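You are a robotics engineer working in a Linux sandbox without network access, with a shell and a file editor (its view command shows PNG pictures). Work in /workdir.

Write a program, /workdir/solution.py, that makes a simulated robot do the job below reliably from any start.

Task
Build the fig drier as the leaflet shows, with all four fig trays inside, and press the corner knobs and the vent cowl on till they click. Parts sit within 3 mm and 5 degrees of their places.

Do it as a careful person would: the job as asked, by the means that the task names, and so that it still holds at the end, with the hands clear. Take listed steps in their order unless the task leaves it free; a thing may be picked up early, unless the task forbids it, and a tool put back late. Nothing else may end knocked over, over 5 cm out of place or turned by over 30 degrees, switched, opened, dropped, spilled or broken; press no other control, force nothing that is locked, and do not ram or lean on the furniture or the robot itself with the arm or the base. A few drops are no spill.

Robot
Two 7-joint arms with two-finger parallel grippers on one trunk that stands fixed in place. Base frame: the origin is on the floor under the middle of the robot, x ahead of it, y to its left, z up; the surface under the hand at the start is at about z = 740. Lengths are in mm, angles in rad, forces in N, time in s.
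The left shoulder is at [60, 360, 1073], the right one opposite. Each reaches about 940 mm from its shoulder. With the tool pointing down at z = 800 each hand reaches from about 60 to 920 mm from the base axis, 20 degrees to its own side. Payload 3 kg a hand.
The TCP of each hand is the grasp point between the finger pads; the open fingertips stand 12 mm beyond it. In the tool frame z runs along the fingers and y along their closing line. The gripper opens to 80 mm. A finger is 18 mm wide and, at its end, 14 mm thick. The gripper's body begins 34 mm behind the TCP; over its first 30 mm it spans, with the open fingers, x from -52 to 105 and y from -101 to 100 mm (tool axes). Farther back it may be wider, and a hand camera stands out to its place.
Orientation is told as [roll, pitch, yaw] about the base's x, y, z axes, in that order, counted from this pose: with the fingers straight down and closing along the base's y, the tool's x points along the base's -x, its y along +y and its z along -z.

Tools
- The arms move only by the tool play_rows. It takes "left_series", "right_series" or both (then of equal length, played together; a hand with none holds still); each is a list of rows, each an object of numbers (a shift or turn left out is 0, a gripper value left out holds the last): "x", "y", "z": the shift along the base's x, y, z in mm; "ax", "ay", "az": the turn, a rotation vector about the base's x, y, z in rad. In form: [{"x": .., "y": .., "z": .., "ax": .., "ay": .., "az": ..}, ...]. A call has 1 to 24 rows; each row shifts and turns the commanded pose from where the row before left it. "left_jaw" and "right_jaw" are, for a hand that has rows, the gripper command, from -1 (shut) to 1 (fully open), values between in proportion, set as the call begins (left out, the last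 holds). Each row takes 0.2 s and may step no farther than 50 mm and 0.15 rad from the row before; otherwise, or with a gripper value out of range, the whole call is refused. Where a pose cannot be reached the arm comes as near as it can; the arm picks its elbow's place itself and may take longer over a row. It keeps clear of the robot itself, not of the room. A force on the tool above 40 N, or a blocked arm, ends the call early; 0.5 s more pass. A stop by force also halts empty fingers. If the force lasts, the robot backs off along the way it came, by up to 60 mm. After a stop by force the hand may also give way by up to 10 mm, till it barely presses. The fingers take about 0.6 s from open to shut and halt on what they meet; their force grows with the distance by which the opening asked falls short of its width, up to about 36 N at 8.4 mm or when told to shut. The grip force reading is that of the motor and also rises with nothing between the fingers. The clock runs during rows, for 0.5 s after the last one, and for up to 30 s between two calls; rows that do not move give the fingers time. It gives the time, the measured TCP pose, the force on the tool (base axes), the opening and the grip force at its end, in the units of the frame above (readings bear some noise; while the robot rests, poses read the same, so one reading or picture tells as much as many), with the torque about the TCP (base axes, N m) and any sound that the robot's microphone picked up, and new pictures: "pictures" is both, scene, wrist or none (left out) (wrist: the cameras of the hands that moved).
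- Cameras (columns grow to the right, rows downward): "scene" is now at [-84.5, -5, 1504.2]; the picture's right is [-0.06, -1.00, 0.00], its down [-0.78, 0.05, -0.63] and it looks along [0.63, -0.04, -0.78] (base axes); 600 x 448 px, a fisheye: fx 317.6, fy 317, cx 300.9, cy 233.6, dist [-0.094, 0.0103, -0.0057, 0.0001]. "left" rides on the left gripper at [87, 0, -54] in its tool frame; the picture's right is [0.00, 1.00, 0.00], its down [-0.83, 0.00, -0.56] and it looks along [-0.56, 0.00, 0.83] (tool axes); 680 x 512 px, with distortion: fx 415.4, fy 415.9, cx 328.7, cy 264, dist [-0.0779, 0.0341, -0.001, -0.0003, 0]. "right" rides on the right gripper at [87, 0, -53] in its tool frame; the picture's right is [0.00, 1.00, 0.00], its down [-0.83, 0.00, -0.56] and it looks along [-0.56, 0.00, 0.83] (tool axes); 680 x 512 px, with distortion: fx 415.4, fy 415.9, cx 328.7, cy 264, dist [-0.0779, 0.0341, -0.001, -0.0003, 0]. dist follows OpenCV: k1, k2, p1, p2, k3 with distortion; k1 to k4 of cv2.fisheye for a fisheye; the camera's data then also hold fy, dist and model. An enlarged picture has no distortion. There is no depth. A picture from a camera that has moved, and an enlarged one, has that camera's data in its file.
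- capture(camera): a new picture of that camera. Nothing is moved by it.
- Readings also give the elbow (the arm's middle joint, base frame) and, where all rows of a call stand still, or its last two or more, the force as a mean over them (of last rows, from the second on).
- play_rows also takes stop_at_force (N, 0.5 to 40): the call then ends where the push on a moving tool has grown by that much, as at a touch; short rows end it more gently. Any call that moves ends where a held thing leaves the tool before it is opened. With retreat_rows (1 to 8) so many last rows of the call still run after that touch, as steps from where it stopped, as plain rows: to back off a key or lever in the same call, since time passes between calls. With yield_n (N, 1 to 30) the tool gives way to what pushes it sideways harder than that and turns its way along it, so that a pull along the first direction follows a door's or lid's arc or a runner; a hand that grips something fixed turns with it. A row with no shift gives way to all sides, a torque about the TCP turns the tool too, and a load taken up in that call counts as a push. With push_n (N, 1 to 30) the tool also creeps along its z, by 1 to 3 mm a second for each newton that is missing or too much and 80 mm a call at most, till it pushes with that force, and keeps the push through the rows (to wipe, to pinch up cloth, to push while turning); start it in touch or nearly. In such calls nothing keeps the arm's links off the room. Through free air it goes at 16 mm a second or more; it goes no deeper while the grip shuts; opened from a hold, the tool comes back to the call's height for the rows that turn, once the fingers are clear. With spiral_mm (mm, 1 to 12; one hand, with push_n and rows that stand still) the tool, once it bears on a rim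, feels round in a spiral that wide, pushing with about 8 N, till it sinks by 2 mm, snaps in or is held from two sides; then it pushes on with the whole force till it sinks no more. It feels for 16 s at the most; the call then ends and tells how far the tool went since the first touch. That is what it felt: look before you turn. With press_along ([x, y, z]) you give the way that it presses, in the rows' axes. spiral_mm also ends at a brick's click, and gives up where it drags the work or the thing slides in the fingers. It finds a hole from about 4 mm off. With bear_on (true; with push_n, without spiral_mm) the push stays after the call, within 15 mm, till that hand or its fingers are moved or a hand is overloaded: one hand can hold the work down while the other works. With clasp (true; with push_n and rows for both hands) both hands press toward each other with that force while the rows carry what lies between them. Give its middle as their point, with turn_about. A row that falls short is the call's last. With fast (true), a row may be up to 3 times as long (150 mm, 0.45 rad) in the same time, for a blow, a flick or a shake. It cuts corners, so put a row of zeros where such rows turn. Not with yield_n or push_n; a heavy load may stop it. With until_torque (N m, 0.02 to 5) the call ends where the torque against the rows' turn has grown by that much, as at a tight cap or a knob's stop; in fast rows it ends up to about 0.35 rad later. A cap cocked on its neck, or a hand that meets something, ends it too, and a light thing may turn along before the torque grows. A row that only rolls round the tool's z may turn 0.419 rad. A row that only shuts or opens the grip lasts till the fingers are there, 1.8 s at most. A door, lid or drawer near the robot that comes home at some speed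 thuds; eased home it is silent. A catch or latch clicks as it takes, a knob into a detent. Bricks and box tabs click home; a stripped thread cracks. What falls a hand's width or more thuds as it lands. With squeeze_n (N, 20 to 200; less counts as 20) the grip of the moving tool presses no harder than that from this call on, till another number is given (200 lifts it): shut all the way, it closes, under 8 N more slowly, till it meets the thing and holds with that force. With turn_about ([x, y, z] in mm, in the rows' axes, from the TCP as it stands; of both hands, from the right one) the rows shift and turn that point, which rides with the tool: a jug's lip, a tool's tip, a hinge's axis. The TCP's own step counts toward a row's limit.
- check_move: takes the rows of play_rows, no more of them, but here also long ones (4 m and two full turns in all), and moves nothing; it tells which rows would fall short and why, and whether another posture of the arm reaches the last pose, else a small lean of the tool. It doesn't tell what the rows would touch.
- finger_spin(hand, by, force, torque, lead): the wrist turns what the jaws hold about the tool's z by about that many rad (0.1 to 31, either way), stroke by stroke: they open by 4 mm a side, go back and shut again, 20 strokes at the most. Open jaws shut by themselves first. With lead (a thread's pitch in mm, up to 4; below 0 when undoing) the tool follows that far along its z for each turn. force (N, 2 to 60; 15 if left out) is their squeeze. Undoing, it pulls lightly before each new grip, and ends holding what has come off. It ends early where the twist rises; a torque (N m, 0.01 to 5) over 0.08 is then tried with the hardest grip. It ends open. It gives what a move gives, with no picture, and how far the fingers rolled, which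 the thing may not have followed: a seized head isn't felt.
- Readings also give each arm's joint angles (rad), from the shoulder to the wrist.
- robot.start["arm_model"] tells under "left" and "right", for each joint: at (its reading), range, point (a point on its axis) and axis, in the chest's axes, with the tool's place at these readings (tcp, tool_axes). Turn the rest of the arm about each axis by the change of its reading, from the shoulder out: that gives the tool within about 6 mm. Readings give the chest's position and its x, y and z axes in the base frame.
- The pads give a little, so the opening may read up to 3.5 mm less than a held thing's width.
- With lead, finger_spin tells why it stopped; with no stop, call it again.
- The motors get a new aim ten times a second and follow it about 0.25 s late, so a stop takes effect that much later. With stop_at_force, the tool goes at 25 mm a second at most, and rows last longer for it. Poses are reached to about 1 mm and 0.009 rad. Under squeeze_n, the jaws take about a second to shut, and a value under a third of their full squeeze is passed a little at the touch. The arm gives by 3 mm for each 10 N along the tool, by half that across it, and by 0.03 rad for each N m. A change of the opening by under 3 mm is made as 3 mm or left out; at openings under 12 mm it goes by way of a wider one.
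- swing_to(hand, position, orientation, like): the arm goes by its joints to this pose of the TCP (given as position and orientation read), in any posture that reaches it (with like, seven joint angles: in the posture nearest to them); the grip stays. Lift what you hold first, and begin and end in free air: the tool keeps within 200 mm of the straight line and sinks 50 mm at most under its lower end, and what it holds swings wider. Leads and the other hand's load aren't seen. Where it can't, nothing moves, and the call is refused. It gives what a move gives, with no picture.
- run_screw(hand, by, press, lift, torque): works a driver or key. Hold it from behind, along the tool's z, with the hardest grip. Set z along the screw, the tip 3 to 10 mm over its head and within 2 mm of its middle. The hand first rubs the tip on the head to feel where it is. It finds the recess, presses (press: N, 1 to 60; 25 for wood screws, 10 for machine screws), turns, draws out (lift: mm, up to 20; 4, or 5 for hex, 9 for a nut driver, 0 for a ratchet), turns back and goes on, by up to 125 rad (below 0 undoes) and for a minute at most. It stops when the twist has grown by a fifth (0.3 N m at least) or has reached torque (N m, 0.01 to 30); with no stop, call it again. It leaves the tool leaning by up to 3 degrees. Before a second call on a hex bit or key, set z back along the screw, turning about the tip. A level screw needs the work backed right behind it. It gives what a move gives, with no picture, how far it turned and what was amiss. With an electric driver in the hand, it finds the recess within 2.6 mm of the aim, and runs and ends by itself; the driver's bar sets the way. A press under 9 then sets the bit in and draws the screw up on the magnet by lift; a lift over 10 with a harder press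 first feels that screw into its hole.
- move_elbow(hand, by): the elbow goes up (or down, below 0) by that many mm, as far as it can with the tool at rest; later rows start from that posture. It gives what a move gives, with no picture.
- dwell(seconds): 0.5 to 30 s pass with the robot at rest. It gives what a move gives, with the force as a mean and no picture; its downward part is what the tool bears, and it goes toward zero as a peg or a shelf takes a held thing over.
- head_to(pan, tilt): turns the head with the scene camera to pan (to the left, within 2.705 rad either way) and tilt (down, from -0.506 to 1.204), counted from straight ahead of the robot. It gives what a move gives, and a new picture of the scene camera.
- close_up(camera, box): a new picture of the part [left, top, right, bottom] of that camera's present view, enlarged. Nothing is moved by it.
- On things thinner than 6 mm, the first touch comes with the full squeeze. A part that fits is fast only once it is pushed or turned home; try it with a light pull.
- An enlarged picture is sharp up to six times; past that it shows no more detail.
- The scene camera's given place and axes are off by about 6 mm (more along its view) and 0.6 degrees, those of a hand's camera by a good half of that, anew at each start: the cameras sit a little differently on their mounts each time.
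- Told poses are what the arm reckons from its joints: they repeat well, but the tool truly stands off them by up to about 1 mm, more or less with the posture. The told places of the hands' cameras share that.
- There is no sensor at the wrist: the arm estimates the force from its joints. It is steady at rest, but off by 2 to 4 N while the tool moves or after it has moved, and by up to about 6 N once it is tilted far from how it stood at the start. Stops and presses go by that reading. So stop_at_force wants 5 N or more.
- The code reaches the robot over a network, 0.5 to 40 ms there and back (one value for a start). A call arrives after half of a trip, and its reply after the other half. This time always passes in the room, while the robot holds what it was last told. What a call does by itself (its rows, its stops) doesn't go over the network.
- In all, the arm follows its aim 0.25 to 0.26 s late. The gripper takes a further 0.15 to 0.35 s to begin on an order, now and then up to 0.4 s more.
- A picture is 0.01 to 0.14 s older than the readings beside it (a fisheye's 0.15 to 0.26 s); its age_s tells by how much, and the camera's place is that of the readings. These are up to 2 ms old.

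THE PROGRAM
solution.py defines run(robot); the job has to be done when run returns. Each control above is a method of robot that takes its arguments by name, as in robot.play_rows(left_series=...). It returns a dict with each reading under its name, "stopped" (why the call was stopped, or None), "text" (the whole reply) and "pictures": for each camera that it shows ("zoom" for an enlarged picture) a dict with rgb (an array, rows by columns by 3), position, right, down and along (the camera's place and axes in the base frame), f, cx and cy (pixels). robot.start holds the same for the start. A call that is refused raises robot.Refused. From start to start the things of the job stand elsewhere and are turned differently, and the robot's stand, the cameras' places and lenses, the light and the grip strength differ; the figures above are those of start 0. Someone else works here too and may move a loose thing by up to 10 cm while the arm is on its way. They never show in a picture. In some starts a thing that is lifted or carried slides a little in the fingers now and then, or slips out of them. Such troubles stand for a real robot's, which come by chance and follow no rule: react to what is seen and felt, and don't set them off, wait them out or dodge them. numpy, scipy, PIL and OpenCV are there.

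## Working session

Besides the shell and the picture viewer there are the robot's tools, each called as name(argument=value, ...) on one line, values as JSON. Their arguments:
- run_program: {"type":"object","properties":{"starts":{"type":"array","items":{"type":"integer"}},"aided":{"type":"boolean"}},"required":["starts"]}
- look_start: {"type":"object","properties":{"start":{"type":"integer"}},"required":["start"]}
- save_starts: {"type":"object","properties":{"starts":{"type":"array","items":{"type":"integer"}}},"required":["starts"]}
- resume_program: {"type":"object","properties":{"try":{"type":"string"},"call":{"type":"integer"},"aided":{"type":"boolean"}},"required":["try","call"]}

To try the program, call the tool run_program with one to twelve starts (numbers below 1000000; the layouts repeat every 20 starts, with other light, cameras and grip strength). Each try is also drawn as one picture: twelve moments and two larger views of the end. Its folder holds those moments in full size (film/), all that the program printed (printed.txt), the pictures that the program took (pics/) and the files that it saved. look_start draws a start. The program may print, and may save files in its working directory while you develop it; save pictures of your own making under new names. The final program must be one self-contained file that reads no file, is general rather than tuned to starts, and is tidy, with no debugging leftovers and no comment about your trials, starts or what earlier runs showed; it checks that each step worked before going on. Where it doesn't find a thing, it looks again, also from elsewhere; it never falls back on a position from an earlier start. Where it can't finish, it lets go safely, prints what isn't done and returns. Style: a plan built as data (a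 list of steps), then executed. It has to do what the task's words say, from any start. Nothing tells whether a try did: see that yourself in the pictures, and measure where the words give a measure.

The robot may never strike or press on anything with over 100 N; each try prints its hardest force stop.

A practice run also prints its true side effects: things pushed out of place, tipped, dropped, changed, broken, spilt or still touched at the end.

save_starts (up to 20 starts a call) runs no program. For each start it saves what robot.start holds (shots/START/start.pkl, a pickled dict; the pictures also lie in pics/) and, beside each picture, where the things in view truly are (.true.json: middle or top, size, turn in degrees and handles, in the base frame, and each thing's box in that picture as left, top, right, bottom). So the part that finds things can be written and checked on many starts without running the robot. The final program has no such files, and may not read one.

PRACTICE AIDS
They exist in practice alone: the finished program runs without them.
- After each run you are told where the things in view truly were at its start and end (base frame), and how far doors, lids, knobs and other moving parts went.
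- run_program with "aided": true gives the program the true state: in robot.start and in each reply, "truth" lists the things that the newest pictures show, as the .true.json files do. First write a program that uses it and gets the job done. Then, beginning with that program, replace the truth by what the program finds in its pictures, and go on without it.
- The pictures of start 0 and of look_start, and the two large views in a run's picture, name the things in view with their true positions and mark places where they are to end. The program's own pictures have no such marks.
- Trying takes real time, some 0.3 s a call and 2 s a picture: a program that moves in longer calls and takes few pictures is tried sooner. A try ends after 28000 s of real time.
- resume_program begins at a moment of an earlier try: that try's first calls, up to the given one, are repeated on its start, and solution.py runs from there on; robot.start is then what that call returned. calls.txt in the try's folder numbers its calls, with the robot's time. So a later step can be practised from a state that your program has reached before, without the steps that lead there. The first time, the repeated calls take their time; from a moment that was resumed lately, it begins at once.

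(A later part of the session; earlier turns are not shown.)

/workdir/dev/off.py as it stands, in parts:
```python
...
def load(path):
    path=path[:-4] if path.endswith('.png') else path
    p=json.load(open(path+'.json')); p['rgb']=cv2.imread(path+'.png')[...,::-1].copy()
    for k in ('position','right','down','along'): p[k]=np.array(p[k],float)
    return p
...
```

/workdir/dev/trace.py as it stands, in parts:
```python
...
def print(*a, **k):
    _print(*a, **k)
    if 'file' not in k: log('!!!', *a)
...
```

```bash
cd /workdir && cat dev/mk.sh && cat dev/trace.py && cat dev/sum.sh dev/lc.sh dev/lg.sh && ls dev runs
```

```text
#!/bin/bash
# usage: [DROPS="dict(frame=.5,screen=.5,tray=.2,roof=.3,knob=.3,cowl=.5,most=4,rows=(2,30))"] [SEED=n] mk.sh [stop step] [state file]   |  mk.sh final
cd /workdir
if [ "$1" = final ]; then cat src/*.py > solution.py; else
( cat src/*.py dev/trace.py; echo "STOP, DROPS, SEED = ${1:-99}, ${DROPS:-None}, ${SEED:-0}"; if [ -n "$2" ]; then echo "RESUME = '/workdir/$2'"; else echo "RESUME = None"; fi ) > solution.py; fi
python3 -m py_compile solution.py && rm -rf __pycache__


# ======================= development tracer (never part of the final program)
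import pickle, os, sys, traceback, time as _time
np.set_printoptions(precision=2, suppress=True, linewidth=200)
_L = open('log.txt', 'w')
_S = dict(calls=0, pics=0, truth={}, last=None, builder=None)
def log(*a):
    print(_S['calls'], *a, file=_L); _L.flush()
def six(T):
    s = step_of(T); return np.r_[s[:3], np.degrees(s[3:])]
def who(n=2, k=2):
    f = sys._getframe(n); out = []
    while f and len(out) < k:
        if f.f_code.co_name not in ('play', 'move', 'call', '<lambda>', 'wrapped_', '<listcomp>', 'fit', '_fit', '<genexpr>', 'go', 'lift'): out.append(f.f_code.co_name)
        f = f.f_back
    return '<'.join(out)
class Spy:
    def __init__(s, r): s.r = r; s.start = r.start; s.Refused = r.Refused
    def __getattr__(s, name):
        def call(**k):
            r = getattr(s.r, name)(**k); _S['calls'] += 1
            if r.get('truth'): _S['last'] = r['truth']
            if name != 'play_rows' and r.get('heard'): log(name, 'HEARD', r['heard'])
            if name == 'close_up': _S.setdefault('shots', []).append({k: v for k, v in r['pictures']['zoom'].items() if k != 'rgb'})
            if name == 'play_rows':
                h = 'left' if 'left_series' in k else 'right'; rows = k[h + '_series']
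                d = np.array([sum(q.get(c, 0) for q in rows) for c in 'xyz'])
                extra = [l for l in r['text'].split('\n') if l.split(':')[0] not in r] + ([('HEARD', r['heard'])] if r.get('heard') else [])
                log(who(), h[0], f"t{r['clock']}", len(rows), np.round(d, 1), '->', r[h + '_position'], r[h + '_orientation'], 'F', r[h + '_wrist_force'], 'w', r[h + '_width'], ('STOP ' + ('touch ' + r['stopped'][11:17] if 'as much as was asked' in r['stopped'] else r['stopped'][:200])) if r['stopped'] else '', extra or '')
            return r
        return call
def draw(sights, poses, tag):
    ims = {}
    for (view, shape, blockers), pose in zip(sights, poses):
        im = ims.setdefault(id(view), np.ascontiguousarray(np.asarray(view.picture['rgb'], np.uint8)[..., ::-1])); t = Trace(view, shape, pose, blockers, 0.6)
        for p, a in zip(t.pixels, t.agreement()): cv2.circle(im, tuple(np.round(p * 8).astype(int)), 7, (0, 255, 0) if a > .3 else (255, 0, 255), -1, cv2.LINE_AA, 3)
    for i, im in enumerate(ims.values()): cv2.imwrite(f"o{_S['calls']:04d}_{tag}{i}.jpg", im[::-1, ::-1] if im.shape[1] == 680 else im, [cv2.IMWRITE_JPEG_QUALITY, 85])
_adjust, _fit0 = adjust, fit
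def name_of(shape): return next((k for k, v in globals().items() if v is shape and k.isupper()), 'DRIER')
def near_truth(shape, pose):
    n = {'BASE': 'drier base', 'DRIER': 'drier base', 'ROOF': 'drier roof', 'TRAY': 'fig tray', 'KNOB': 'corner knob', 'COWL': 'vent cowl', 'FRAME': 'side frame', 'SCREEN': 'fly screen'}.get(name_of(shape))
    T = [t for t in _S['last'] or [] if t['name'] == n]
    if not T: return ''
    c = moved(pose, (6.5, 0, 0)) if n == 'side frame' else pose[:3, 3]
    t = min(T, key=lambda t: np.linalg.norm(c - (*t['centre'][:2], t['foot_top_z'][0])))
    return f"true {t['centre'][:2]} z{t['foot_top_z'][0]} yaw{t['yaw']} tilt{t['tilt']}"
def _fit(views, shape, guess, spread, blockers=(), reaches=COARSE, starts=(None,)):
    pose, q = _fit0(views, shape, guess, spread, blockers, reaches, starts)
    w = who(1, 2)
    if _S.get('fits') is not None: _S['fits'].append((pose, q))
    elif 'enter' not in w and 'locate' not in w:
        log('  fit', w, name_of(shape), f'q={q:.2f}', fmt(six(pose)), 'd', fmt(six(inverse(guess) @ pose)), near_truth(shape, pose))
        if len(views) == 1 and 'calibrate' not in w: draw([(views[0], shape, blockers)], [pose], name_of(shape))
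    return pose, q
fmt = lambda v: '[' + ' '.join(f'{x:.1f}' for x in v) + ']'
def report(w, sights, place, u, tr, n=1):
    k = 1 if len(sights) > 1 else 0; P = place(u); U = u.reshape(-1, 6) * [1, 1, 1, 57.3, 57.3, 57.3]
    log('  adj', w, name_of(sights[k][1]), f'n{n} q', ' '.join(f'{agreement_of([t]):.2f}' for t in tr), *map(fmt, U[:2]), 'at', fmt(six(P[k])), *(['rel', fmt(six(inverse(P[0]) @ P[1]))] if k else []), near_truth(sights[k][1], P[k]))
    draw(sights, P, 'm_' + name_of(sights[k][1]))
def adjust_(sights, place, spread, reaches=COARSE, start=None):
    u, tr = _adjust(sights, place, spread, reaches, start)
    w = sys._getframe(1).f_code.co_name
    if w == 'attempt':
        P = place(u); _S.setdefault('attempts', []).append((sights, lambda u, P=P: P, u, tr))
    elif w not in ('fit', '<listcomp>'): report(who(2, 1), sights, place, u, tr)
    return u, tr
fit, adjust = _fit, adjust_
_KINDS = {k.name: k for k in (*ON_TABLE, FRAMES, SCREENS)}
_GRIPS = {id(g): (k.name, i) for k in _KINDS.values() for i, g in enumerate(k.grips)}
import io
class Pk(pickle.Pickler):
    def persistent_id(s, x):
        if isinstance(x, Kind): return ('kind', x.name)
        if isinstance(x, Grip): return ('grip', *_GRIPS[id(x)])
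        if isinstance(x, Spy): return ('robot',)
        if isinstance(x, View): return ('view', {**x.picture, 'rgb': None})
        if isinstance(x, dict) and 'pictures' in x: return ('reply', {k: v for k, v in x.items() if k != 'pictures'})
        if isinstance(x, type) and x.__name__ in ('Part', 'Arm', 'Builder'): return ('cls', x.__name__)
class Un(pickle.Unpickler):
    def persistent_load(s, p):
        if p[0] == 'kind': return _KINDS[p[1]]
        if p[0] == 'grip': return _KINDS[p[1]].grips[p[2]]
        if p[0] == 'robot': return s.robot
        if p[0] == 'view': return View({**p[1], 'rgb': np.zeros((512, 680, 3), np.uint8)})
        return p[1] if p[0] == 'reply' else globals()[p[1]]
def frozen(x):
    f = io.BytesIO(); Pk(f).dump(x); return f.getvalue()
def thawed(data, robot=None):
    u = Un(io.BytesIO(data)); u.robot = robot; return u.load()
def dump(b, number, name=None): open(name or f'state{number:02d}.pkl', 'wb').write(frozen((b, number, _S['calls'])))
_measure = Scout.measure
def measure(self, arm, part):
    st = dict(state=frozen((self, arm, part)), calls=_S['calls']); _S['shots'] = st['shots'] = []
    _S['attempts'] = A = []; out = None; w = who(2, 1)
    try:
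        out = _measure(self, arm, part); return out
    finally:
        if A:
            key = (lambda a: -agreement_of(a[3][1::2])) if out is None else (lambda a: np.abs(inverse(a[1](0)[0]) @ a[1](0)[1] - out).sum())
            report(w, *min(A, key=key), n=len(A))
        st['truth'] = _S['last']; pickle.dump(st, open('measures.pkl', 'ab')); _S['shots'] = []
Scout.measure = measure
def pack(views): return [dict(pic={**v.picture, 'rgb': cv2.imencode('.png', np.asarray(v.picture['rgb'], np.uint8))[1]}, err=inverse(v.told) @ v.pose, hands=[(s.boxes, p) for s, p in v.hands]) for v in views]
def unpack(L): return [View({**d['pic'], 'rgb': cv2.imdecode(d['pic']['rgb'], 1)}, d['err'], [(Shape(meshes=s), p) for s, p in d['hands']]) for d in L]
_around, _inspect, _recover = Scout.views_around, Scout.inspect, Scout.recover
def views_around(self, point, radius):
    c = _S['calls']; views = _S['views'] = _around(self, point, radius); f = sys._getframe(1)
    pickle.dump(dict(state=frozen((self, f.f_locals['part'])), views=pack(views), point=point, guesses=f.f_locals.get('guesses'), truth=_S['last']), open(f"{'hunt' if radius > 250 else 'insp'}{_S['calls']:04d}.pkl", 'wb'))
    log('  views', f.f_code.co_name, len(views), 'from call', c, fmt(point)); return views
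def inspect(self, part, guesses):
    _S['fits'] = F = []; t = _time.time(); ok = _inspect(self, part, guesses); _S['fits'] = None
    F.sort(key=lambda r: -r[1]); k = part.kind
    log('!!! inspect', k.name, ok, 'q', fmt([100 * r[1] for r in F[:4]]), 'mid', fmt(moved(F[0][0], k.middle)), 'tilt %.0f' % np.degrees(tilt_of(part.pose if ok else F[0][0])), near_truth(k.shape, at(*moved(F[0][0], k.middle))), f'{_time.time() - t:.0f}s')
    draw([(v, k.shape, self.blockers(part, F[0][0])) for v in _S['views']], [F[0][0]] * 9, 'insp')
    return ok
def recover(self, part):
    dump(self, _S['step'], f"lost{_S['calls']:04d}.pkl"); _recover(self, part); dump(self, _S['step'], f"found{_S['calls']:04d}.pkl")
Scout.views_around, Scout.inspect, Scout.recover = views_around, inspect, recover
_close, _play = Handler.close_on, Arm.play
def close_on(self, arm, part, grip):
    log('  grip', arm.name, part.kind.name, _GRIPS[id(grip)][1], 'pinch' * grip.pinch, 'tilt %.2f' % tilt_of(part.pose @ grip.pose))
    first = not part.stray; _close(self, arm, part, grip)
    if DROPS and first and _S['rng'].random() < DROPS.get(part.kind.name.split()[1], 0) and _S.setdefault('drops', 0) < DROPS['most']:
        _S['drop'] = int(_S['rng'].integers(*DROPS['rows']))
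def play(self, rows, **options):
    n = _S.get('drop')
    if n is None or not self.load: _S['drop'] = n if self.mate.load else None; return _play(self, rows, **options)
    if n >= len(rows) or options: _S['drop'] = max(0, n - len(rows)); return _play(self, rows, **options)
    _S['drop'] = None; _S['drops'] += 1
    if n: _play(self, rows[:n])
    log('!!! harness opens the jaws', self.load.kind.name, fmt(self.held()[:3, 3]))
    self.read(self.robot.play_rows(**{self.name + '_series': rows[n:n + 2], self.name + '_jaw': (self.grip.width + 12) / 40 - 1}))
    self.read(self.robot.dwell(seconds=1.0)); self.load.lost = True
    raise Setback(f"the {self.let_go().kind.name} was dropped by the harness")
Handler.close_on, Arm.play = close_on, play
def restore(robot, path):
    b, number, _S['calls'] = thawed(open(path, 'rb').read(), robot); return b, number
_locate = Scout.locate
def locate(self, arm, holder):
    old = holder.pose; _S['fits'] = F = []
    try: _locate(self, arm, holder)
    finally: _S['fits'] = None; log('  locate', holder.kind.name, fmt([100 * r[1] for r in F]), fmt(six(holder.pose)), 'd', fmt(six(inverse(old) @ holder.pose)))
Scout.locate = locate
_print = print
def print(*a, **k):
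    _print(*a, **k)
    if 'file' not in k: log('!!!', *a)
def run(robot):
    robot = Spy(robot); t0 = _time.time()
    _S['rng'] = np.random.default_rng(int(np.asarray(robot.start['pictures']['left']['rgb']).sum() if 'left' in robot.start.get('pictures', {}) else 0) + SEED)
    builder, first = restore(robot, RESUME) if RESUME else (Builder(robot), 0)
    try:
        for number, step in list(enumerate(PLAN))[first:]:
            _S['step'] = number; dump(builder, number); log('=====', number, step[0], f'{_time.time() - t0:.0f}s')
            if number >= STOP: break
            ok = carry_out(builder, *step)
            if number in (0, 3):
                for p in builder.parts: log('   part', p.kind.name, six(p.pose)[[0, 1, 2, 5]], near_truth(p.kind.shape, p.pose))
                log('   mounts', six(builder.left.mount_error), six(builder.right.mount_error), six(builder.head_error))
            if not ok:
                print('FAILED at', number, step[0]); break
        else: print('built')
    except Exception:
        print(traceback.format_exc()[-900:])
#!/bin/bash
# sum.sh runprefix : one line per run plus setbacks
for d in /workdir/runs/$1*; do echo "== $(basename $d) $(grep '=====' $d/log.txt | tail -1)"; grep -E '!!!|STOP stopped|HEARD' $d/log.txt | grep -v "'snap')\]" | sed -E 's/^([0-9]+ [^ ]+) .*(STOP|HEARD)/\1 \2/' | cut -c1-${W:-200} | head -${N:-12}; done
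#!/bin/bash
# lc.sh run fromcall tocall [grep]
awk -v a=$2 -v b=$3 '$1>=a && $1<=b' /workdir/runs/$1*/log.txt | grep -E "${4:-.}" | sed -E 's/\] F \[/ F[/; s/, / /g; s/ +/ /g; s/stopped in //; s/; the commanded pose.*//' | cut -c1-${W:-210}
#!/bin/bash
# lg.sh run from to [grep]
sed -n "/===== $2 /,/===== $3 /p" /workdir/runs/$1*/log.txt | grep -E "${4:-.}" | sed -E 's/\] F \[/ F[/; s/, / /g; s/ +/ /g; s/ t[0-9.]+ / /' | cut -c1-${W:-230}
dev:
base0.py
c1.py
cal.pkl
exp.py
f1.py
layouts.py
lc.sh
lg.sh
m1.py
m2.py
m3.py
meas.py
mk.sh
mont.py
mt.py
mx.sh
names.py
o1.py
o2.py
o3.py
off.py
sum.sh
trace.py
x_pinch.py

runs:
002_start1
003_start0
004_start0
005_start0
006_start0
007_start0
007_start1
007_start10
007_start12
007_start17
007_start9
008_start10
009_start0
010_start0
011_start0
012_start0
013_start0
014_start0
015_start0
015_start1
015_start2
015_start3
015_start4
015_start5
015_start6
015_start7
016_start5
017_start2
017_start8
```

```bash
cd /workdir && ls shots shots/0 shots/0/* | head -60; python3 - <<'E'
import json,glob,math,numpy as np
for s in range(20):
    fs=glob.glob(f'shots/{s}/**/*scene*.true.json',recursive=True)
    if not fs: print(s,'none'); continue
    t=json.load(open(fs[0]))
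    if s==0: print(json.dumps(t)[:1500])
    items=t if isinstance(t,list) else t.get('things',t)
    out=[]
    for it in items:
        n=it.get('name','')
        if any(k in n for k in ('rack','frame','screen')):
            out.append((n,it.get('middle') or it.get('top'),it.get('turn'),it.get('size')))
    print(s,out)
E
```

```text
shots/0/start.pkl

shots:
0
1
10
11
12
13
14
15
16
17
18
19
2
3
4
5
6
7
8
9

shots/0:
pics
start.pkl

shots/0/pics:
000_left.json
000_left.png
000_left.true.json
000_right.json
000_right.png
000_right.true.json
000_scene.json
000_scene.png
000_scene.true.json
{"time_s": 0.0, "things": [{"name": "drier base", "centre": [759.0, -65.0, 749.0], "size": [216.0, 180.0, 18.0], "yaw": 7.0, "tilt": 0, "foot_top_z": [740.0, 758.0], "box": [278, 162, 335, 211]}, {"name": "side frame", "centre": [835.0, -236.0, 835.0], "size": [29.0, 160.0, 174.0], "yaw": 90.0, "tilt": 0, "foot_top_z": [748.0, 922.0], "box": [339, 123, 359, 182]}, {"name": "side frame", "centre": [835.0, -384.0, 835.0], "size": [29.0, 160.0, 174.0], "yaw": -90.0, "tilt": 0, "foot_top_z": [748.0, 922.0], "box": [378, 123, 398, 182]}, {"name": "fly screen", "centre": [835.0, -280.0, 815.0], "size": [154.0, 8.0, 140.0], "yaw": 0.0, "tilt": 0, "foot_top_z": [745.0, 885.0], "box": [354, 131, 369, 181]}, {"name": "fly screen", "centre": [835.0, -330.0, 815.0], "size": [154.0, 8.0, 140.0], "yaw": 0.0, "tilt": 0, "foot_top_z": [745.0, 885.0], "box": [366, 130, 383, 181]}, {"name": "fig tray", "centre": [616.0, 154.0, 749.0], "size": [140.0, 121.0, 18.0], "yaw": -85.0, "tilt": 0, "foot_top_z": [740.0, 758.0], "box": [218, 199, 262, 235]}, {"name": "fig tray", "centre": [615.0, 377.0, 749.0], "size": [140.0, 121.0, 18.0], "yaw": 173.0, "tilt": 0, "foot_top_z": [740.0, 758.0], "box": [157, 203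, 199, 239]}, {"name": "fig tray", "centre": [798.0, 152.0, 749.0], "size": [140.0, 121.0, 18.0], "yaw": 106.0, "tilt": 0, "foot_top_z": [740.0, 758.0], "box": [225, 181, 267, 197]}, {"name": "fig tray", "centre": [828.0, 343.0, 749.0], "size": [140.0, 121.0, 18.0], "yaw": -160.0, "tilt": 0, "foot_
0 [('side frame', None, None, [29.0, 160.0, 174.0]), ('side frame', None, None, [29.0, 160.0, 174.0]), ('fly screen', None, None, [154.0, 8.0, 140.0]), ('fly screen', None, None, [154.0, 8.0, 140.0])]
1 [('side frame', None, None, [29.0, 160.0, 174.0]), ('side frame', None, None, [29.0, 160.0, 174.0]), ('fly screen', None, None, [154.0, 8.0, 140.0]), ('fly screen', None, None, [154.0, 8.0, 140.0])]
2 [('side frame', None, None, [29.0, 160.0, 174.0]), ('side frame', None, None, [29.0, 160.0, 174.0]), ('fly screen', None, None, [154.0, 8.0, 140.0]), ('fly screen', None, None, [154.0, 8.0, 140.0])]
3 [('side frame', None, None, [29.0, 160.0, 174.0]), ('side frame', None, None, [29.0, 160.0, 174.0]), ('fly screen', None, None, [154.0, 8.0, 140.0]), ('fly screen', None, None, [154.0, 8.0, 140.0])]
4 [('side frame', None, None, [29.0, 160.0, 174.0]), ('side frame', None, None, [29.0, 160.0, 174.0]), ('fly screen', None, None, [154.0, 8.0, 140.0]), ('fly screen', None, None, [154.0, 8.0, 140.0])]
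5 [('side frame', None, None, [29.0, 160.0, 174.0]), ('side frame', None, None, [29.0, 160.0, 174.0]), ('fly screen', None, None, [154.0, 8.0, 140.0]), ('fly screen', None, None, [154.0, 8.0, 140.0])]
6 [('side frame', None, None, [29.0, 160.0, 174.0]), ('side frame', None, None, [29.0, 160.0, 174.0]), ('fly screen', None, None, [154.0, 8.0, 140.0]), ('fly screen', None, None, [154.0, 8.0, 140.0])]
7 [('side frame', None, None, [29.0, 160.0, 174.0]), ('side frame', None, None, [29.0, 160.0, 174.0]), ('fly screen', None, None, [154.0, 8.0, 140.0]), ('fly screen', None, None, [154.0, 8.0, 140.0])]
8 [('side frame', None, None, [29.0, 160.0, 174.0]), ('side frame', None, None, [29.0, 160.0, 174.0]), ('fly screen', None, None, [154.0, 8.0, 140.0]), ('fly screen', None, None, [154.0, 8.0, 140.0])]
9 [('side frame', None, None, [29.0, 160.0, 174.0]), ('side frame', None, None, [29.0, 160.0, 174.0]), ('fly screen', None, None, [154.0, 8.0, 140.0]), ('fly screen', None, None, [154.0, 8.0, 140.0])]
10 [('side frame', None, None, [29.0, 160.0, 174.0]), ('side frame', None, None, [29.0, 160.0, 174.0]), ('fly screen', None, None, [154.0, 8.0, 140.0]), ('fly screen', None, None, [154.0, 8.0, 140.0])]
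11 [('side frame', None, None, [29.0, 160.0, 174.0]), ('side frame', None, None, [29.0, 160.0, 174.0]), ('fly screen', None, None, [154.0, 8.0, 140.0]), ('fly screen', None, None, [154.0, 8.0, 140.0])]
12 [('side frame', None, None, [29.0, 160.0, 174.0]), ('side frame', None, None, [29.0, 160.0, 174.0]), ('fly screen', None, None, [154.0, 8.0, 140.0]), ('fly screen', None, None, [154.0, 8.0, 140.0])]
13 [('side frame', None, None, [29.0, 160.0, 174.0]), ('side frame', None, None, [29.0, 160.0, 174.0]), ('fly screen', None, None, [154.0, 8.0, 140.0]), ('fly screen', None, None, [154.0, 8.0, 140.0])]
14 [('side frame', None, None, [29.0, 160.0, 174.0]), ('side frame', None, None, [29.0, 160.0, 174.0]), ('fly screen', None, None, [154.0, 8.0, 140.0]), ('fly screen', None, None, [154.0, 8.0, 140.0])]
15 [('side frame', None, None, [29.0, 160.0, 174.0]), ('side frame', None, None, [29.0, 160.0, 174.0]), ('fly screen', None, None, [154.0, 8.0, 140.0]), ('fly screen', None, None, [154.0, 8.0, 140.0])]
16 [('side frame', None, None, [29.0, 160.0, 174.0]), ('side frame', None, None, [29.0, 160.0, 174.0]), ('fly screen', None, None, [154.0, 8.0, 140.0]), ('fly screen', None, None, [154.0, 8.0, 140.0])]
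17 [('side frame', None, None, [29.0, 160.0, 174.0]), ('side frame', None, None, [29.0, 160.0, 174.0]), ('fly screen', None, None, [154.0, 8.0, 140.0]), ('fly screen', None, None, [154.0, 8.0, 140.0])]
18 [('side frame', None, None, [29.0, 160.0, 174.0]), ('side frame', None, None, [29.0, 160.0, 174.0]), ('fly screen', None, None, [154.0, 8.0, 140.0]), ('fly screen', None, None, [154.0, 8.0, 140.0])]
19 [('side frame', None, None, [29.0, 160.0, 174.0]), ('side frame', None, None, [29.0, 160.0, 174.0]), ('fly screen', None, None, [154.0, 8.0, 140.0]), ('fly screen', None, None, [154.0, 8.0, 140.0])]
```

```bash
cd /workdir && python3 - <<'E'
import json,glob,math,numpy as np
for s in range(20):
    t=json.load(open(f'shots/{s}/pics/000_scene.true.json'))
    print(s,[(it['name'][:6],it['centre'][:2],it['yaw']) for it in t['things'] if any(k in it['name'] for k in ('rack','frame','screen','base'))])
E
python3 dev/mt.py 017_start2 2 1.0 $(ls runs/017_start2/o*FRAME*.jpg | head -4 | sed -E 's/.*o0*([0-9]+)_.*/\1/' | tr '\n' ' '); cat dev/mt.py; cat dev/off.py | head -40
```

```text
0 [('drier ', [759.0, -65.0], 7.0), ('side f', [835.0, -236.0], 90.0), ('side f', [835.0, -384.0], -90.0), ('fly sc', [835.0, -280.0], 0.0), ('fly sc', [835.0, -330.0], 0.0)]
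1 [('drier ', [789.0, -79.0], 0.0), ('side f', [835.0, -236.0], 90.0), ('side f', [835.0, -384.0], -90.0), ('fly sc', [835.0, -280.0], 0.0), ('fly sc', [835.0, -330.0], 0.0)]
2 [('drier ', [748.0, -75.0], 2.0), ('side f', [835.0, -236.0], 90.0), ('side f', [835.0, -384.0], -90.0), ('fly sc', [835.0, -280.0], 0.0), ('fly sc', [835.0, -330.0], 0.0)]
3 [('drier ', [716.0, -26.0], 179.0), ('side f', [835.0, -186.0], 90.0), ('side f', [835.0, -334.0], -90.0), ('fly sc', [835.0, -230.0], 0.0), ('fly sc', [835.0, -280.0], 0.0)]
4 [('drier ', [813.0, -26.0], -87.0), ('side f', [835.0, -236.0], 90.0), ('side f', [835.0, -384.0], -90.0), ('fly sc', [835.0, -280.0], 0.0), ('fly sc', [835.0, -330.0], 0.0)]
5 [('drier ', [709.0, 5.0], -95.0), ('side f', [835.0, -186.0], 90.0), ('side f', [835.0, -334.0], -90.0), ('fly sc', [835.0, -230.0], 0.0), ('fly sc', [835.0, -280.0], 0.0)]
6 [('drier ', [651.0, 92.0], -89.0), ('side f', [835.0, -86.0], 90.0), ('side f', [835.0, -234.0], -90.0), ('fly sc', [835.0, -130.0], 0.0), ('fly sc', [835.0, -180.0], 0.0)]
7 [('drier ', [786.0, 49.0], 172.0), ('side f', [835.0, -136.0], 90.0), ('side f', [835.0, -284.0], -90.0), ('fly sc', [835.0, -180.0], 0.0), ('fly sc', [835.0, -230.0], 0.0)]
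8 [('drier ', [802.0, -10.0], -91.0), ('side f', [835.0, -186.0], 90.0), ('side f', [835.0, -334.0], -90.0), ('fly sc', [835.0, -230.0], 0.0), ('fly sc', [835.0, -280.0], 0.0)]
9 [('drier ', [865.0, -41.0], -1.0), ('side f', [835.0, -186.0], 90.0), ('side f', [835.0, -334.0], -90.0), ('fly sc', [835.0, -230.0], 0.0), ('fly sc', [835.0, -280.0], 0.0)]
10 [('drier ', [791.0, 110.0], -4.0), ('side f', [835.0, -86.0], 90.0), ('side f', [835.0, -234.0], -90.0), ('fly sc', [835.0, -130.0], 0.0), ('fly sc', [835.0, -180.0], 0.0)]
11 [('drier ', [779.0, 99.0], -87.0), ('side f', [835.0, -86.0], 90.0), ('side f', [835.0, -234.0], -90.0), ('fly sc', [835.0, -130.0], 0.0), ('fly sc', [835.0, -180.0], 0.0)]
12 [('drier ', [792.0, -1.0], -91.0), ('side f', [835.0, -186.0], 90.0), ('side f', [835.0, -334.0], -90.0), ('fly sc', [835.0, -230.0], 0.0), ('fly sc', [835.0, -280.0], 0.0)]
13 [('drier ', [767.0, 49.0], -86.0), ('side f', [835.0, -136.0], 90.0), ('side f', [835.0, -284.0], -90.0), ('fly sc', [835.0, -180.0], 0.0), ('fly sc', [835.0, -230.0], 0.0)]
14 [('drier ', [777.0, 44.0], 179.0), ('side f', [835.0, -136.0], 90.0), ('side f', [835.0, -284.0], -90.0), ('fly sc', [835.0, -180.0], 0.0), ('fly sc', [835.0, -230.0], 0.0)]
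15 [('drier ', [771.0, 49.0], -89.0), ('side f', [835.0, -136.0], 90.0), ('side f', [835.0, -284.0], -90.0), ('fly sc', [835.0, -180.0], 0.0), ('fly sc', [835.0, -230.0], 0.0)]
16 [('drier ', [698.0, 100.0], -175.0), ('side f', [835.0, -86.0], 90.0), ('side f', [835.0, -234.0], -90.0), ('fly sc', [835.0, -130.0], 0.0), ('fly sc', [835.0, -180.0], 0.0)]
17 [('drier ', [814.0, 107.0], -91.0), ('side f', [835.0, -86.0], 90.0), ('side f', [835.0, -234.0], -90.0), ('fly sc', [835.0, -130.0], 0.0), ('fly sc', [835.0, -180.0], 0.0)]
18 [('drier ', [793.0, 50.0], 180.0), ('side f', [835.0, -136.0], 90.0), ('side f', [835.0, -284.0], -90.0), ('fly sc', [835.0, -180.0], 0.0), ('fly sc', [835.0, -230.0], 0.0)]
19 [('drier ', [669.0, -55.0], -90.0), ('side f', [835.0, -236.0], 90.0), ('side f', [835.0, -384.0], -90.0), ('fly sc', [835.0, -280.0], 0.0), ('fly sc', [835.0, -330.0], 0.0)]
import sys,glob,cv2,numpy as np
# mt.py run cols scale n1 n2 ... (overlay numbers, or pN for raw picture N, or fN for film frame)
run=glob.glob('/workdir/runs/'+sys.argv[1]+'*')[0];cols=int(sys.argv[2]);sc=float(sys.argv[3]);ims=[]
for a in sys.argv[4:]:
    fs=sorted(glob.glob(f'{run}/pics/{int(a[1:]):03d}_*.png') if a[0]=='p' else glob.glob(f'{run}/film/{int(a[1:]):02d}*.png') if a[0]=='f' else glob.glob(f'{run}/o{int(a):04d}_*.jpg'))
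    for f in fs:
        im=cv2.imread(f)
        if a[0]=='p' and im.shape[1]==680: im=im[::-1,::-1]
        im=cv2.resize(im,(680,512)).copy();cv2.putText(im,f.split('/')[-1],(4,16),0,.55,(255,255,0),2);ims.append(im)
while len(ims)%cols: ims.append(0*ims[0])
cv2.imwrite('/workdir/pics/m.png',cv2.resize(np.vstack([np.hstack(ims[i:i+cols]) for i in range(0,len(ims),cols)]),None,fx=sc,fy=sc,interpolation=cv2.INTER_AREA))
import glob,json,sys
for f in sorted(glob.glob('/workdir/src/*.py')): exec(compile(open(f).read(),f,'exec'))
np.set_printoptions(precision=2,suppress=True,linewidth=170)
def load(path):
    path=path[:-4] if path.endswith('.png') else path
    p=json.load(open(path+'.json')); p['rgb']=cv2.imread(path+'.png')[...,::-1].copy()
    for k in ('position','right','down','along'): p[k]=np.array(p[k],float)
    return p
def overlay(view,items,flip=True):
    im=np.clip(view.image,0,255).astype(np.uint8)[...,::-1].copy()
    for it in items:
        t=Trace(view,it[0],it[1],it[2] if len(it)>2 else (),0.6)
        for p,a in zip(t.pixels,t.agreement()): cv2.circle(im,tuple(np.round(p*8).astype(int)),9,(0,255,0) if a>.3 else (255,0,255),-1,cv2.LINE_AA,3)
    return cv2.resize(im[::-1,::-1] if flip else im,(680,512))
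def save(ims,path='/workdir/pics/m.png',cols=2,sc=1):
    ims=list(ims)
    while len(ims)%cols: ims.append(0*ims[0])
    cv2.imwrite(path,cv2.resize(np.vstack([np.hstack(ims[i:i+cols]) for i in range(0,len(ims),cols)]),None,fx=sc,fy=sc,interpolation=cv2.INTER_AREA))
def six(T): return np.r_[T[:3,3],np.degrees(Rotation.from_matrix(T[:3,:3]).as_rotvec())]
```

```bash
cd /workdir && cat dev/f1.py | head -50; ls runs/017_start2/pics | head -30; head -c 1500 runs/017_start2/log.txt; dev/lg.sh 017_start2 5 7 | head -70
```

```text
exec(open('/workdir/dev/off.py').read())
import time
for s in (0,1,9,10,12,17):
    V=[View(load(z)) for z in sorted(glob.glob(f'/workdir/runs/007_start{s}/pics/*_zoom.png'))[:3]]
    T=json.load(open(f'/workdir/runs/007_start{s}/truth.json'))
    T.append(dict(name='rack',centre=np.mean([t['centre'] for t in T if t['name']=='fly screen'][:2],0),yaw=90))
    for k in ON_TABLE:
        n=k.name
        t0=time.time();F=search(V,k,(490,-720),(980,720),740);o=[]
        for p,q in F[:k.count+3]:
            p,ag=fit(V,k.shape,p,[5,5,.01,1e-4,1e-4,.04],reaches=(5,3,2,1.5))
            t=min([t for t in T if t['name']==n],key=lambda t:np.linalg.norm(p[:2,3]-t['centre'][:2]));e=p[:2,3]-t['centre'][:2]
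            ye=0 if k.round else wrapped(np.degrees(yaw_of(p))-t['yaw'],180)
            o.append(f'{q:.2f}/{ag:.2f}'+(f'({e[0]:.0f},{e[1]:.0f},{ye:.0f})' if np.linalg.norm(e)<35 else f'!![{p[0,3]:.0f},{p[1,3]:.0f}]'))
        print(s,n[-5:],f'{time.time()-t0:.1f}s',*o)
000_left.json
000_left.png
000_right.json
000_right.png
000_scene.json
000_scene.png
004_scene.json
004_scene.png
005_zoom.json
005_zoom.png
006_zoom.json
006_zoom.png
007_zoom.json
007_zoom.png
010_zoom.json
010_zoom.png
012_zoom.json
012_zoom.png
014_zoom.json
014_zoom.png
017_zoom.json
017_zoom.png
019_zoom.json
019_zoom.png
022_zoom.json
022_zoom.png
024_zoom.json
024_zoom.png
028_zoom.json
028_zoom.png
0 ===== 0 find the parts 0s
1 cross<withdraw r t2.8 11 [-171.7 -263.4   29.6] -> [329.6, -620.1, 1050.5] [-0.002, -0.002, 0.0] F [-0.7, 1.3, 1.2] w 80.0  
2 cross<withdraw l t6.7 17 [-339.7  438.9  -25.2] -> [330.2, 620.7, 1049.6] [-0.002, 0.0, 0.0] F [-1.3, -0.1, -1.4] w 80.0  
6    part drier roof [ 652.19 -282.32  742.91   90.78] true [641.0, -288.0] z740.0 yaw-89.0 tilt0
6    part drier base [763.48 -65.98 740.46   2.22] true [748.0, -75.0] z740.0 yaw2.0 tilt0
6    part rack [ 834.46 -296.04  739.37   89.67] 
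6    part side frame [ 833.99 -376.54  761.37   89.67] true [835.0, -384.0] z748.0 yaw-90.0 tilt0
6    part side frame [ 834.92 -215.54  761.37  -90.33] true [835.0, -236.0] z748.0 yaw90.0 tilt0
6    part fly screen [ 834.31 -321.04  744.37   89.67] true [835.0, -330.0] z745.0 yaw0.0 tilt0
6    part fly screen [ 834.6  -271.04  744.37   89.67] true [835.0, -280.0] z745.0 yaw0.0 tilt0
6    part fig tray [855.76 135.61 740.95  93.59] true [834.0, 125.0] z740.0 yaw-86.0 tilt0
6    part fig tray [667.3  477.44 741.05  -0.33] true [649.0, 458.0] z740.0 yaw0.0 tilt0
6    part fig tray [847.05 366.   741.11  23.56] true [824.0, 348.0] z740.0 yaw23.0 tilt0
6    part fig tray [621.03 161.52 741.67  95.56] true [606.0, 149.0] z740.0 yaw96.0 tilt0
6    part corner knob [ 815.43 -496.77  739.97  150.97] true [799.0, -498.0] z740.0 yaw96.0 tilt0
6    part corner knob [ 567.15 -427.22  739.96  146.55] true [556.0, -430.0] z740.0 yaw45.0 tilt0
6    part corner knob [ 574.51 -509.7551 ===== 5 peg side frame 1 into the base 94s
52 cross<withdraw l 16 [ 214.3 -444. 161.2] -> [545.3 175.4 1211.0] [0.004 -0.45 -1.004 F[-0.6 2.5 0.3] w 80.0 
53 cross<travel r 11 [ 116.6 -232.8 169.3] -> [760.7 -307.0 1141.3] [0.002 -0.002 0.004 F[-2.0 -0.1 0.1] w 80.0 
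54 locate rack [40.9 49.2 41.5 41.6 26.1 30.9 34.5] [835.5 -304.8 739.2 0.1 -0.0 90.0] d [1.0 2.4 -0.5 0.0 -0.1 0.0]
55 set_jaws<pick r 2 [0. 0. 0.] -> [760.6 -306.9 1141.3] [0.002 -0.002 -0.003 F[-3.1 -1.1 -0.1] w 37.9 
56 cross<travel r 9 [ 54.9 -78.6 -209.1] -> [815.5 -385.5 931.5] [0.0 0.004 -0.003 F[-1.9 -0.5 -0.1] w 37.9 
56 grip right side frame 0 tilt 0.00
57 fit sight<close_on FRAME q=0.45 [834.2 -388.1 761.7 -0.2 0.1 87.2] d [-2.7 1.3 0.6 -0.1 0.2 -2.9] true [835.0 -384.0] z748.0 yaw-90.0 tilt0
58 settle<close_on r 1 [ -1.4 -1.2 -17.8] -> [814.1 -386.1 914.7] [0.0 0.0 -0.045 F[-2.4 -0.2 0.7] w 37.9 
59 settle<close_on r 1 [ 0. -1. -1.] -> [814.0 -387.3 913.3] [0.0 0.001 -0.044 F[-2.3 -0.7 -0.2] w 37.9 
60 settle<close_on r 1 [0. 1. 0.] -> [813.9 -386.4 913.3] [0.0 0.001 -0.044 F[-2.0 -1.2 -0.1] w 37.9 
61 feel<close_on r 4 [ 0. -0. -16.] -> [814.1 -386.1 897.1] [0.0 0.001 -0.044 F[-1.5 -0.4 2.0] w 37.9 
62 set_jaws<close_on r 2 [0. 0. 0.] -> [814.1 -386.2 897.1] [-0.004 0.002 -0.033 F[-2.1 -1.3 1.6] w 15.9 
63 pick<fetch r 3 [ 0. 0. 30.] -> [813.9 -386.7 927.3] [0.0 0.002 -0.043 F[-2.3 -0.3 -1.3] w 15.8 
64 cross<travel r 20 [-22.9 295.5 4.4] -> [790.7 -90.7 932.0] [-0.001 -0.002 1.601 F[-2.2 0.5 -1.8] w 15.8 
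66 adj line_up FRAME n1 q 0.95 0.84 0.85 0.71 [0.0 -0.3 -0.1 -0.1 -0.0 -0.0] [1.5 1.2 1.3 -0.7 -0.1 0.0] at [790.6 -68.6 797.4 1.2 0.4 -178.3] rel [84.5 2.7 57.4 -1.1 -0.6 179.6] true [784.0 -70.0] z782.0 yaw2.0 tilt1
67 settle<engage r 2 [ 1.4 -1.8 -22.3] -> [792.3 -92.9 909.4] [0.009 -0.002 1.609 F[-2.3 0.3 0.4] w 15.8 
68 settle<engage r 1 [0. 0. 0.] -> [792.4 -92.8 909.1] [0.009 0.009 1.609 F[-2.3 0.0 -0.3] w 15.8 
69 settle<engage r 1 [-1. 1. 1.] -> [791.3 -91.9 909.8] [0.009 0.009 1.609 F[-1.7 0.3 -0.8] w 15.8 
70 engage<stand_in r 7 [ 0. -0. -9.] -> [791.6 -92.0 901.5] [0.009 0.009 1.609 F[-0.4 -0.4 0.3] w 15.8 
72 adj engage FRAME n1 q 0.95 0.91 0.85 0.73 [0.1 -0.1 -0.2 0.1 -0.1 0.0] [-0.1 -0.0 -0.2 0.0 -0.1 0.1] at [790.0 -71.4 766.5 0.3 -0.5 -177.7] rel [83.7 0.1 26.6 0.1 -0.4 -179.9] true [784.0 -71.0] z752.0 yaw2.0 tilt0
73 feel<stand_in r 3 [ 0. 0. -9.6] -> [791.8 -92.5 893.2] [0.008 0.004 1.609 F[-2.5 -1.5 4.4] w 15.8 
74 set_jaws<let_go r 2 [0. 0. 0.] -> [791.8 -92.4 892.1] [0.009 0.012 1.609 F[-1.9 0.1 2.5] w 37.6 
75 stand_in<build_in r 3 [ 0. 0. 30.] -> [791.0 -92.1 921.7] [0.009 0.012 1.609 F[-2.3 -0.5 -0.2] w 37.6 
77 adj stand_in FRAME n1 q 0.97 0.77 0.86 0.75 [0.2 -0.0 0.3 0.0 -0.0 -0.0] [-0.3 -0.3 0.7 -0.2 0.1 0.2] at [790.6 -71.1 758.6 0.3 0.1 -177.7] rel [84.2 0.4 18.3 0.0 0.2 -179.8] true [784.0 -72.0] z744.0 yaw2.0 tilt0
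77 ===== 6 peg side frame 2 into the base 125s
78 set_jaws<pick r 2 [0. 0. 0.] -> [791.1 -92.0 921.9] [0.009 0.012 1.609 F[-2.3 -0.2 -0.2] w 80.0 
79 cross<travel r 15 [ -33.1 -213.4 218.5] -> [757.7 -305.6 1140.3] [0.0 -0.003 0.002 F[-1.7 -0.7 1.2] w 80.0 
80 locate rack [56.4 41.5 34.9 44.2 33.5 30.4 32.2] [834.1 -304.8 740.3 0.0 0.1 90.1] d [-0.0 1.4 1.0 0.1 0.1 0.0]
81 set_jaws<pick r 2 [0. 0. 0.] -> [757.6 -306.0 1140.2] [0.0 -0.003 0.004 F[-2.4 -1.0 1.0] w 37.6 
82 cross<travel r 9 [ 56.7 81.8 -206.9] -> [814.5 -223.7 933.7] [0.0 0.0 0.002 F[-2.6 -1.7 -0.4] w 37.6 
82 grip right side frame 1 tilt 0.00
83 fit sight<close_on FRAME q=0.31 [834.2 -222.2 762.2 0.3 0.2 -89.5] d [-2.1 0.2 -0.0 0.1 0.3 0.5] true [835.0 -236.0] z748.0 yaw90.0 tilt0
84 close_on<close_on r 3 [ 0. 0. 45.] -> [814.3 -223.8 978.0] [0.002 0.0 0.002 F[-2.0 -1.1 0.1] w 37.6 
84 !!! peg side frame 2 into the base: the side frame is not where it was
85 set_jaws<pick r 2 [0. 0. 0.] -> [814.3 -223.8 978.2] [0.002 0.0 0.002 F[-2.0 -1.0 0.2] w 79.6 
86 cross<travel r 8 [-57.6 -81.6 163.2] -> [756.8 -305.5 1141.7] [0.0 0.001 0.002 F[-3.3 -0.3 0.1] w 79.6 
87 locate rack [60.3 60.5 45.2 35.5 36.6 37.4 26.3] [834.1 -305.0 740.3 0.1 0.2 90.1] d [-0.2 0.0 0.0 0.1 0.1 -0.0]
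88 set_jaws<pick r 2 [0. 0. 0.] -> [756.9 -305.4 1141.2] [-0.002 0.001 0.002 F[-3.3 -0.4 -0.4] w 37.9 
89 cross<travel r 9 [ 57.7 81.3 -208. ] -> [814.6 -222.6 934.8] [-0.002 0.0 0.002 F[-3.0 0.0 1.2] w 37.9 
89 grip right side frame 1 tilt 0.00
90 fit sight<close_on FRAME q=0.36 [834.3 -222.2 763.1 0.1 0.5 -89.3] d [-2.2 0.2 1.0 -0.1 0.5 0.6] true [835.0 -236.0] z748.0 yaw90.0 tilt0
91 close_on<close_on r 4 [-0. 0.1 45. ] -> [814.0 -223.4 979.0] [-0.002 0.007 0.002 F[-1.8 -1.9 0.5] w 37.9 
91 !!! peg side frame 2 into the base: the side frame is not where it was
92 set_jaws<views_around r 2 [0. 0. 0.] -> [814.0 -224.5 978.5] [-0.002 0.007 0.002 F[-2.6 -1.0 -0.2] w 79.8 
93 cross<travel r 9 [-53.4 96. 84.5] -> [761.0 -128.7 1063.1] [0.0 -0.204 -0.954 F[-2.5 -0.3 0.5] w 79.8 
95 cross<travel r 9 [ -52.8 -102.6 -0.1] -> [708.9 -231.2 1062.9] [-0.004 -0.201 0.004 F[-1.7 -0.6 0.5] w 79.8 
97 cross<travel r 9 [ 52.5 -102.4 0.1] -> [761.4 -333.3 1062.9] [0.004 -0.199 0.951 F[-2.4 -0.7 1.0] w 79.8 
98 views recover 3 from call 91 [834.3 -230.8 789.7]
99 cross<travel r 16 [ 5. 203.3 46.4] -> [766.6 -130.3 1109.4] [0.002 -0.199 -0.953 F[-1.9 -1.5 0.2] w 79.8 
101 cross<travel r 9 [ -52.6 -102.5 -0.1] -> [714.0 -232.9 1109.3] [-0.003 -0.202 -0.004 F[-1.3 0.2 -0.3] w 79.8 
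103 cross<travel r 9 [ 53.2 -102.2 -0. ] -> [767.8 -334.8 1109.1] [0.002 -0.195 0.955 F[-2.5 -0.7 0.0] w 79.8 
104 views inspect 3 from call 98 [840.1 -232.3 836.0]
104 !!! inspect side frame False q [31.4 30.7 29.1 29.0] mid [842.1 -235.0 833.6] tilt 91 true [835.0 -236.0] z748.0 yaw90.0 tilt0 8s
105 cross<travel r 16 [ 20.3 201.3 0.2] -> [788.1 -132.5 1108.9] [-0.005 -0.201 -0.949 F[-2.7 -0.2 1.0] w 79.8 
107 cross<travel r 9 [ -52.3 -103.8 0.4] -> [735.5 -236.5 1109.6] [0.002 -0.203 -0.003 F[-2.1 -0.9 -0.7] w 79.8 
109 cross<travel r 9 [ 53.4 -102.1 -0.3] -> [789.0 -339.2 1110.2] [0.007 -0.199 0.951 F[-2.3 -0.7 0.2] w 79.8 
110 views inspect 3 from call 104 [861.8 -235.8 836.0]
110 !!! inspect side frame True q [52.1 32.0 30.7 30.3] mid [834.8 -236.0 842.1] tilt 180 true [835.0 -236.0] z748.0 yaw90.0 tilt0 8s
111 cross<withdraw r 17 [-459. -280.8 -60.2] -> [330.1 -619.0 1050.3] [-0.003 0.0 0.0 F[-0.5 -0.7 1.6] w 79.8 
112 cross<withdraw l 16 [-215.3 444.6 -161. ] -> [329.4 620.6 1049.4] [-0.005 0.002 0.003 F[-0.2 -0.3 -0.7] w 80.0 
112 !!! peg side frame 2 into the base: no side frame can be reached
112 !!! peg side frame 2 into the base: no side frame can be reached
112 !!! peg side frame 2 into the base: no side frame can be reached
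112 !!! peg side frame 2 into the base: no side frame can be reached
112 !!! FAILED at 6 peg side frame 2 into the base
```

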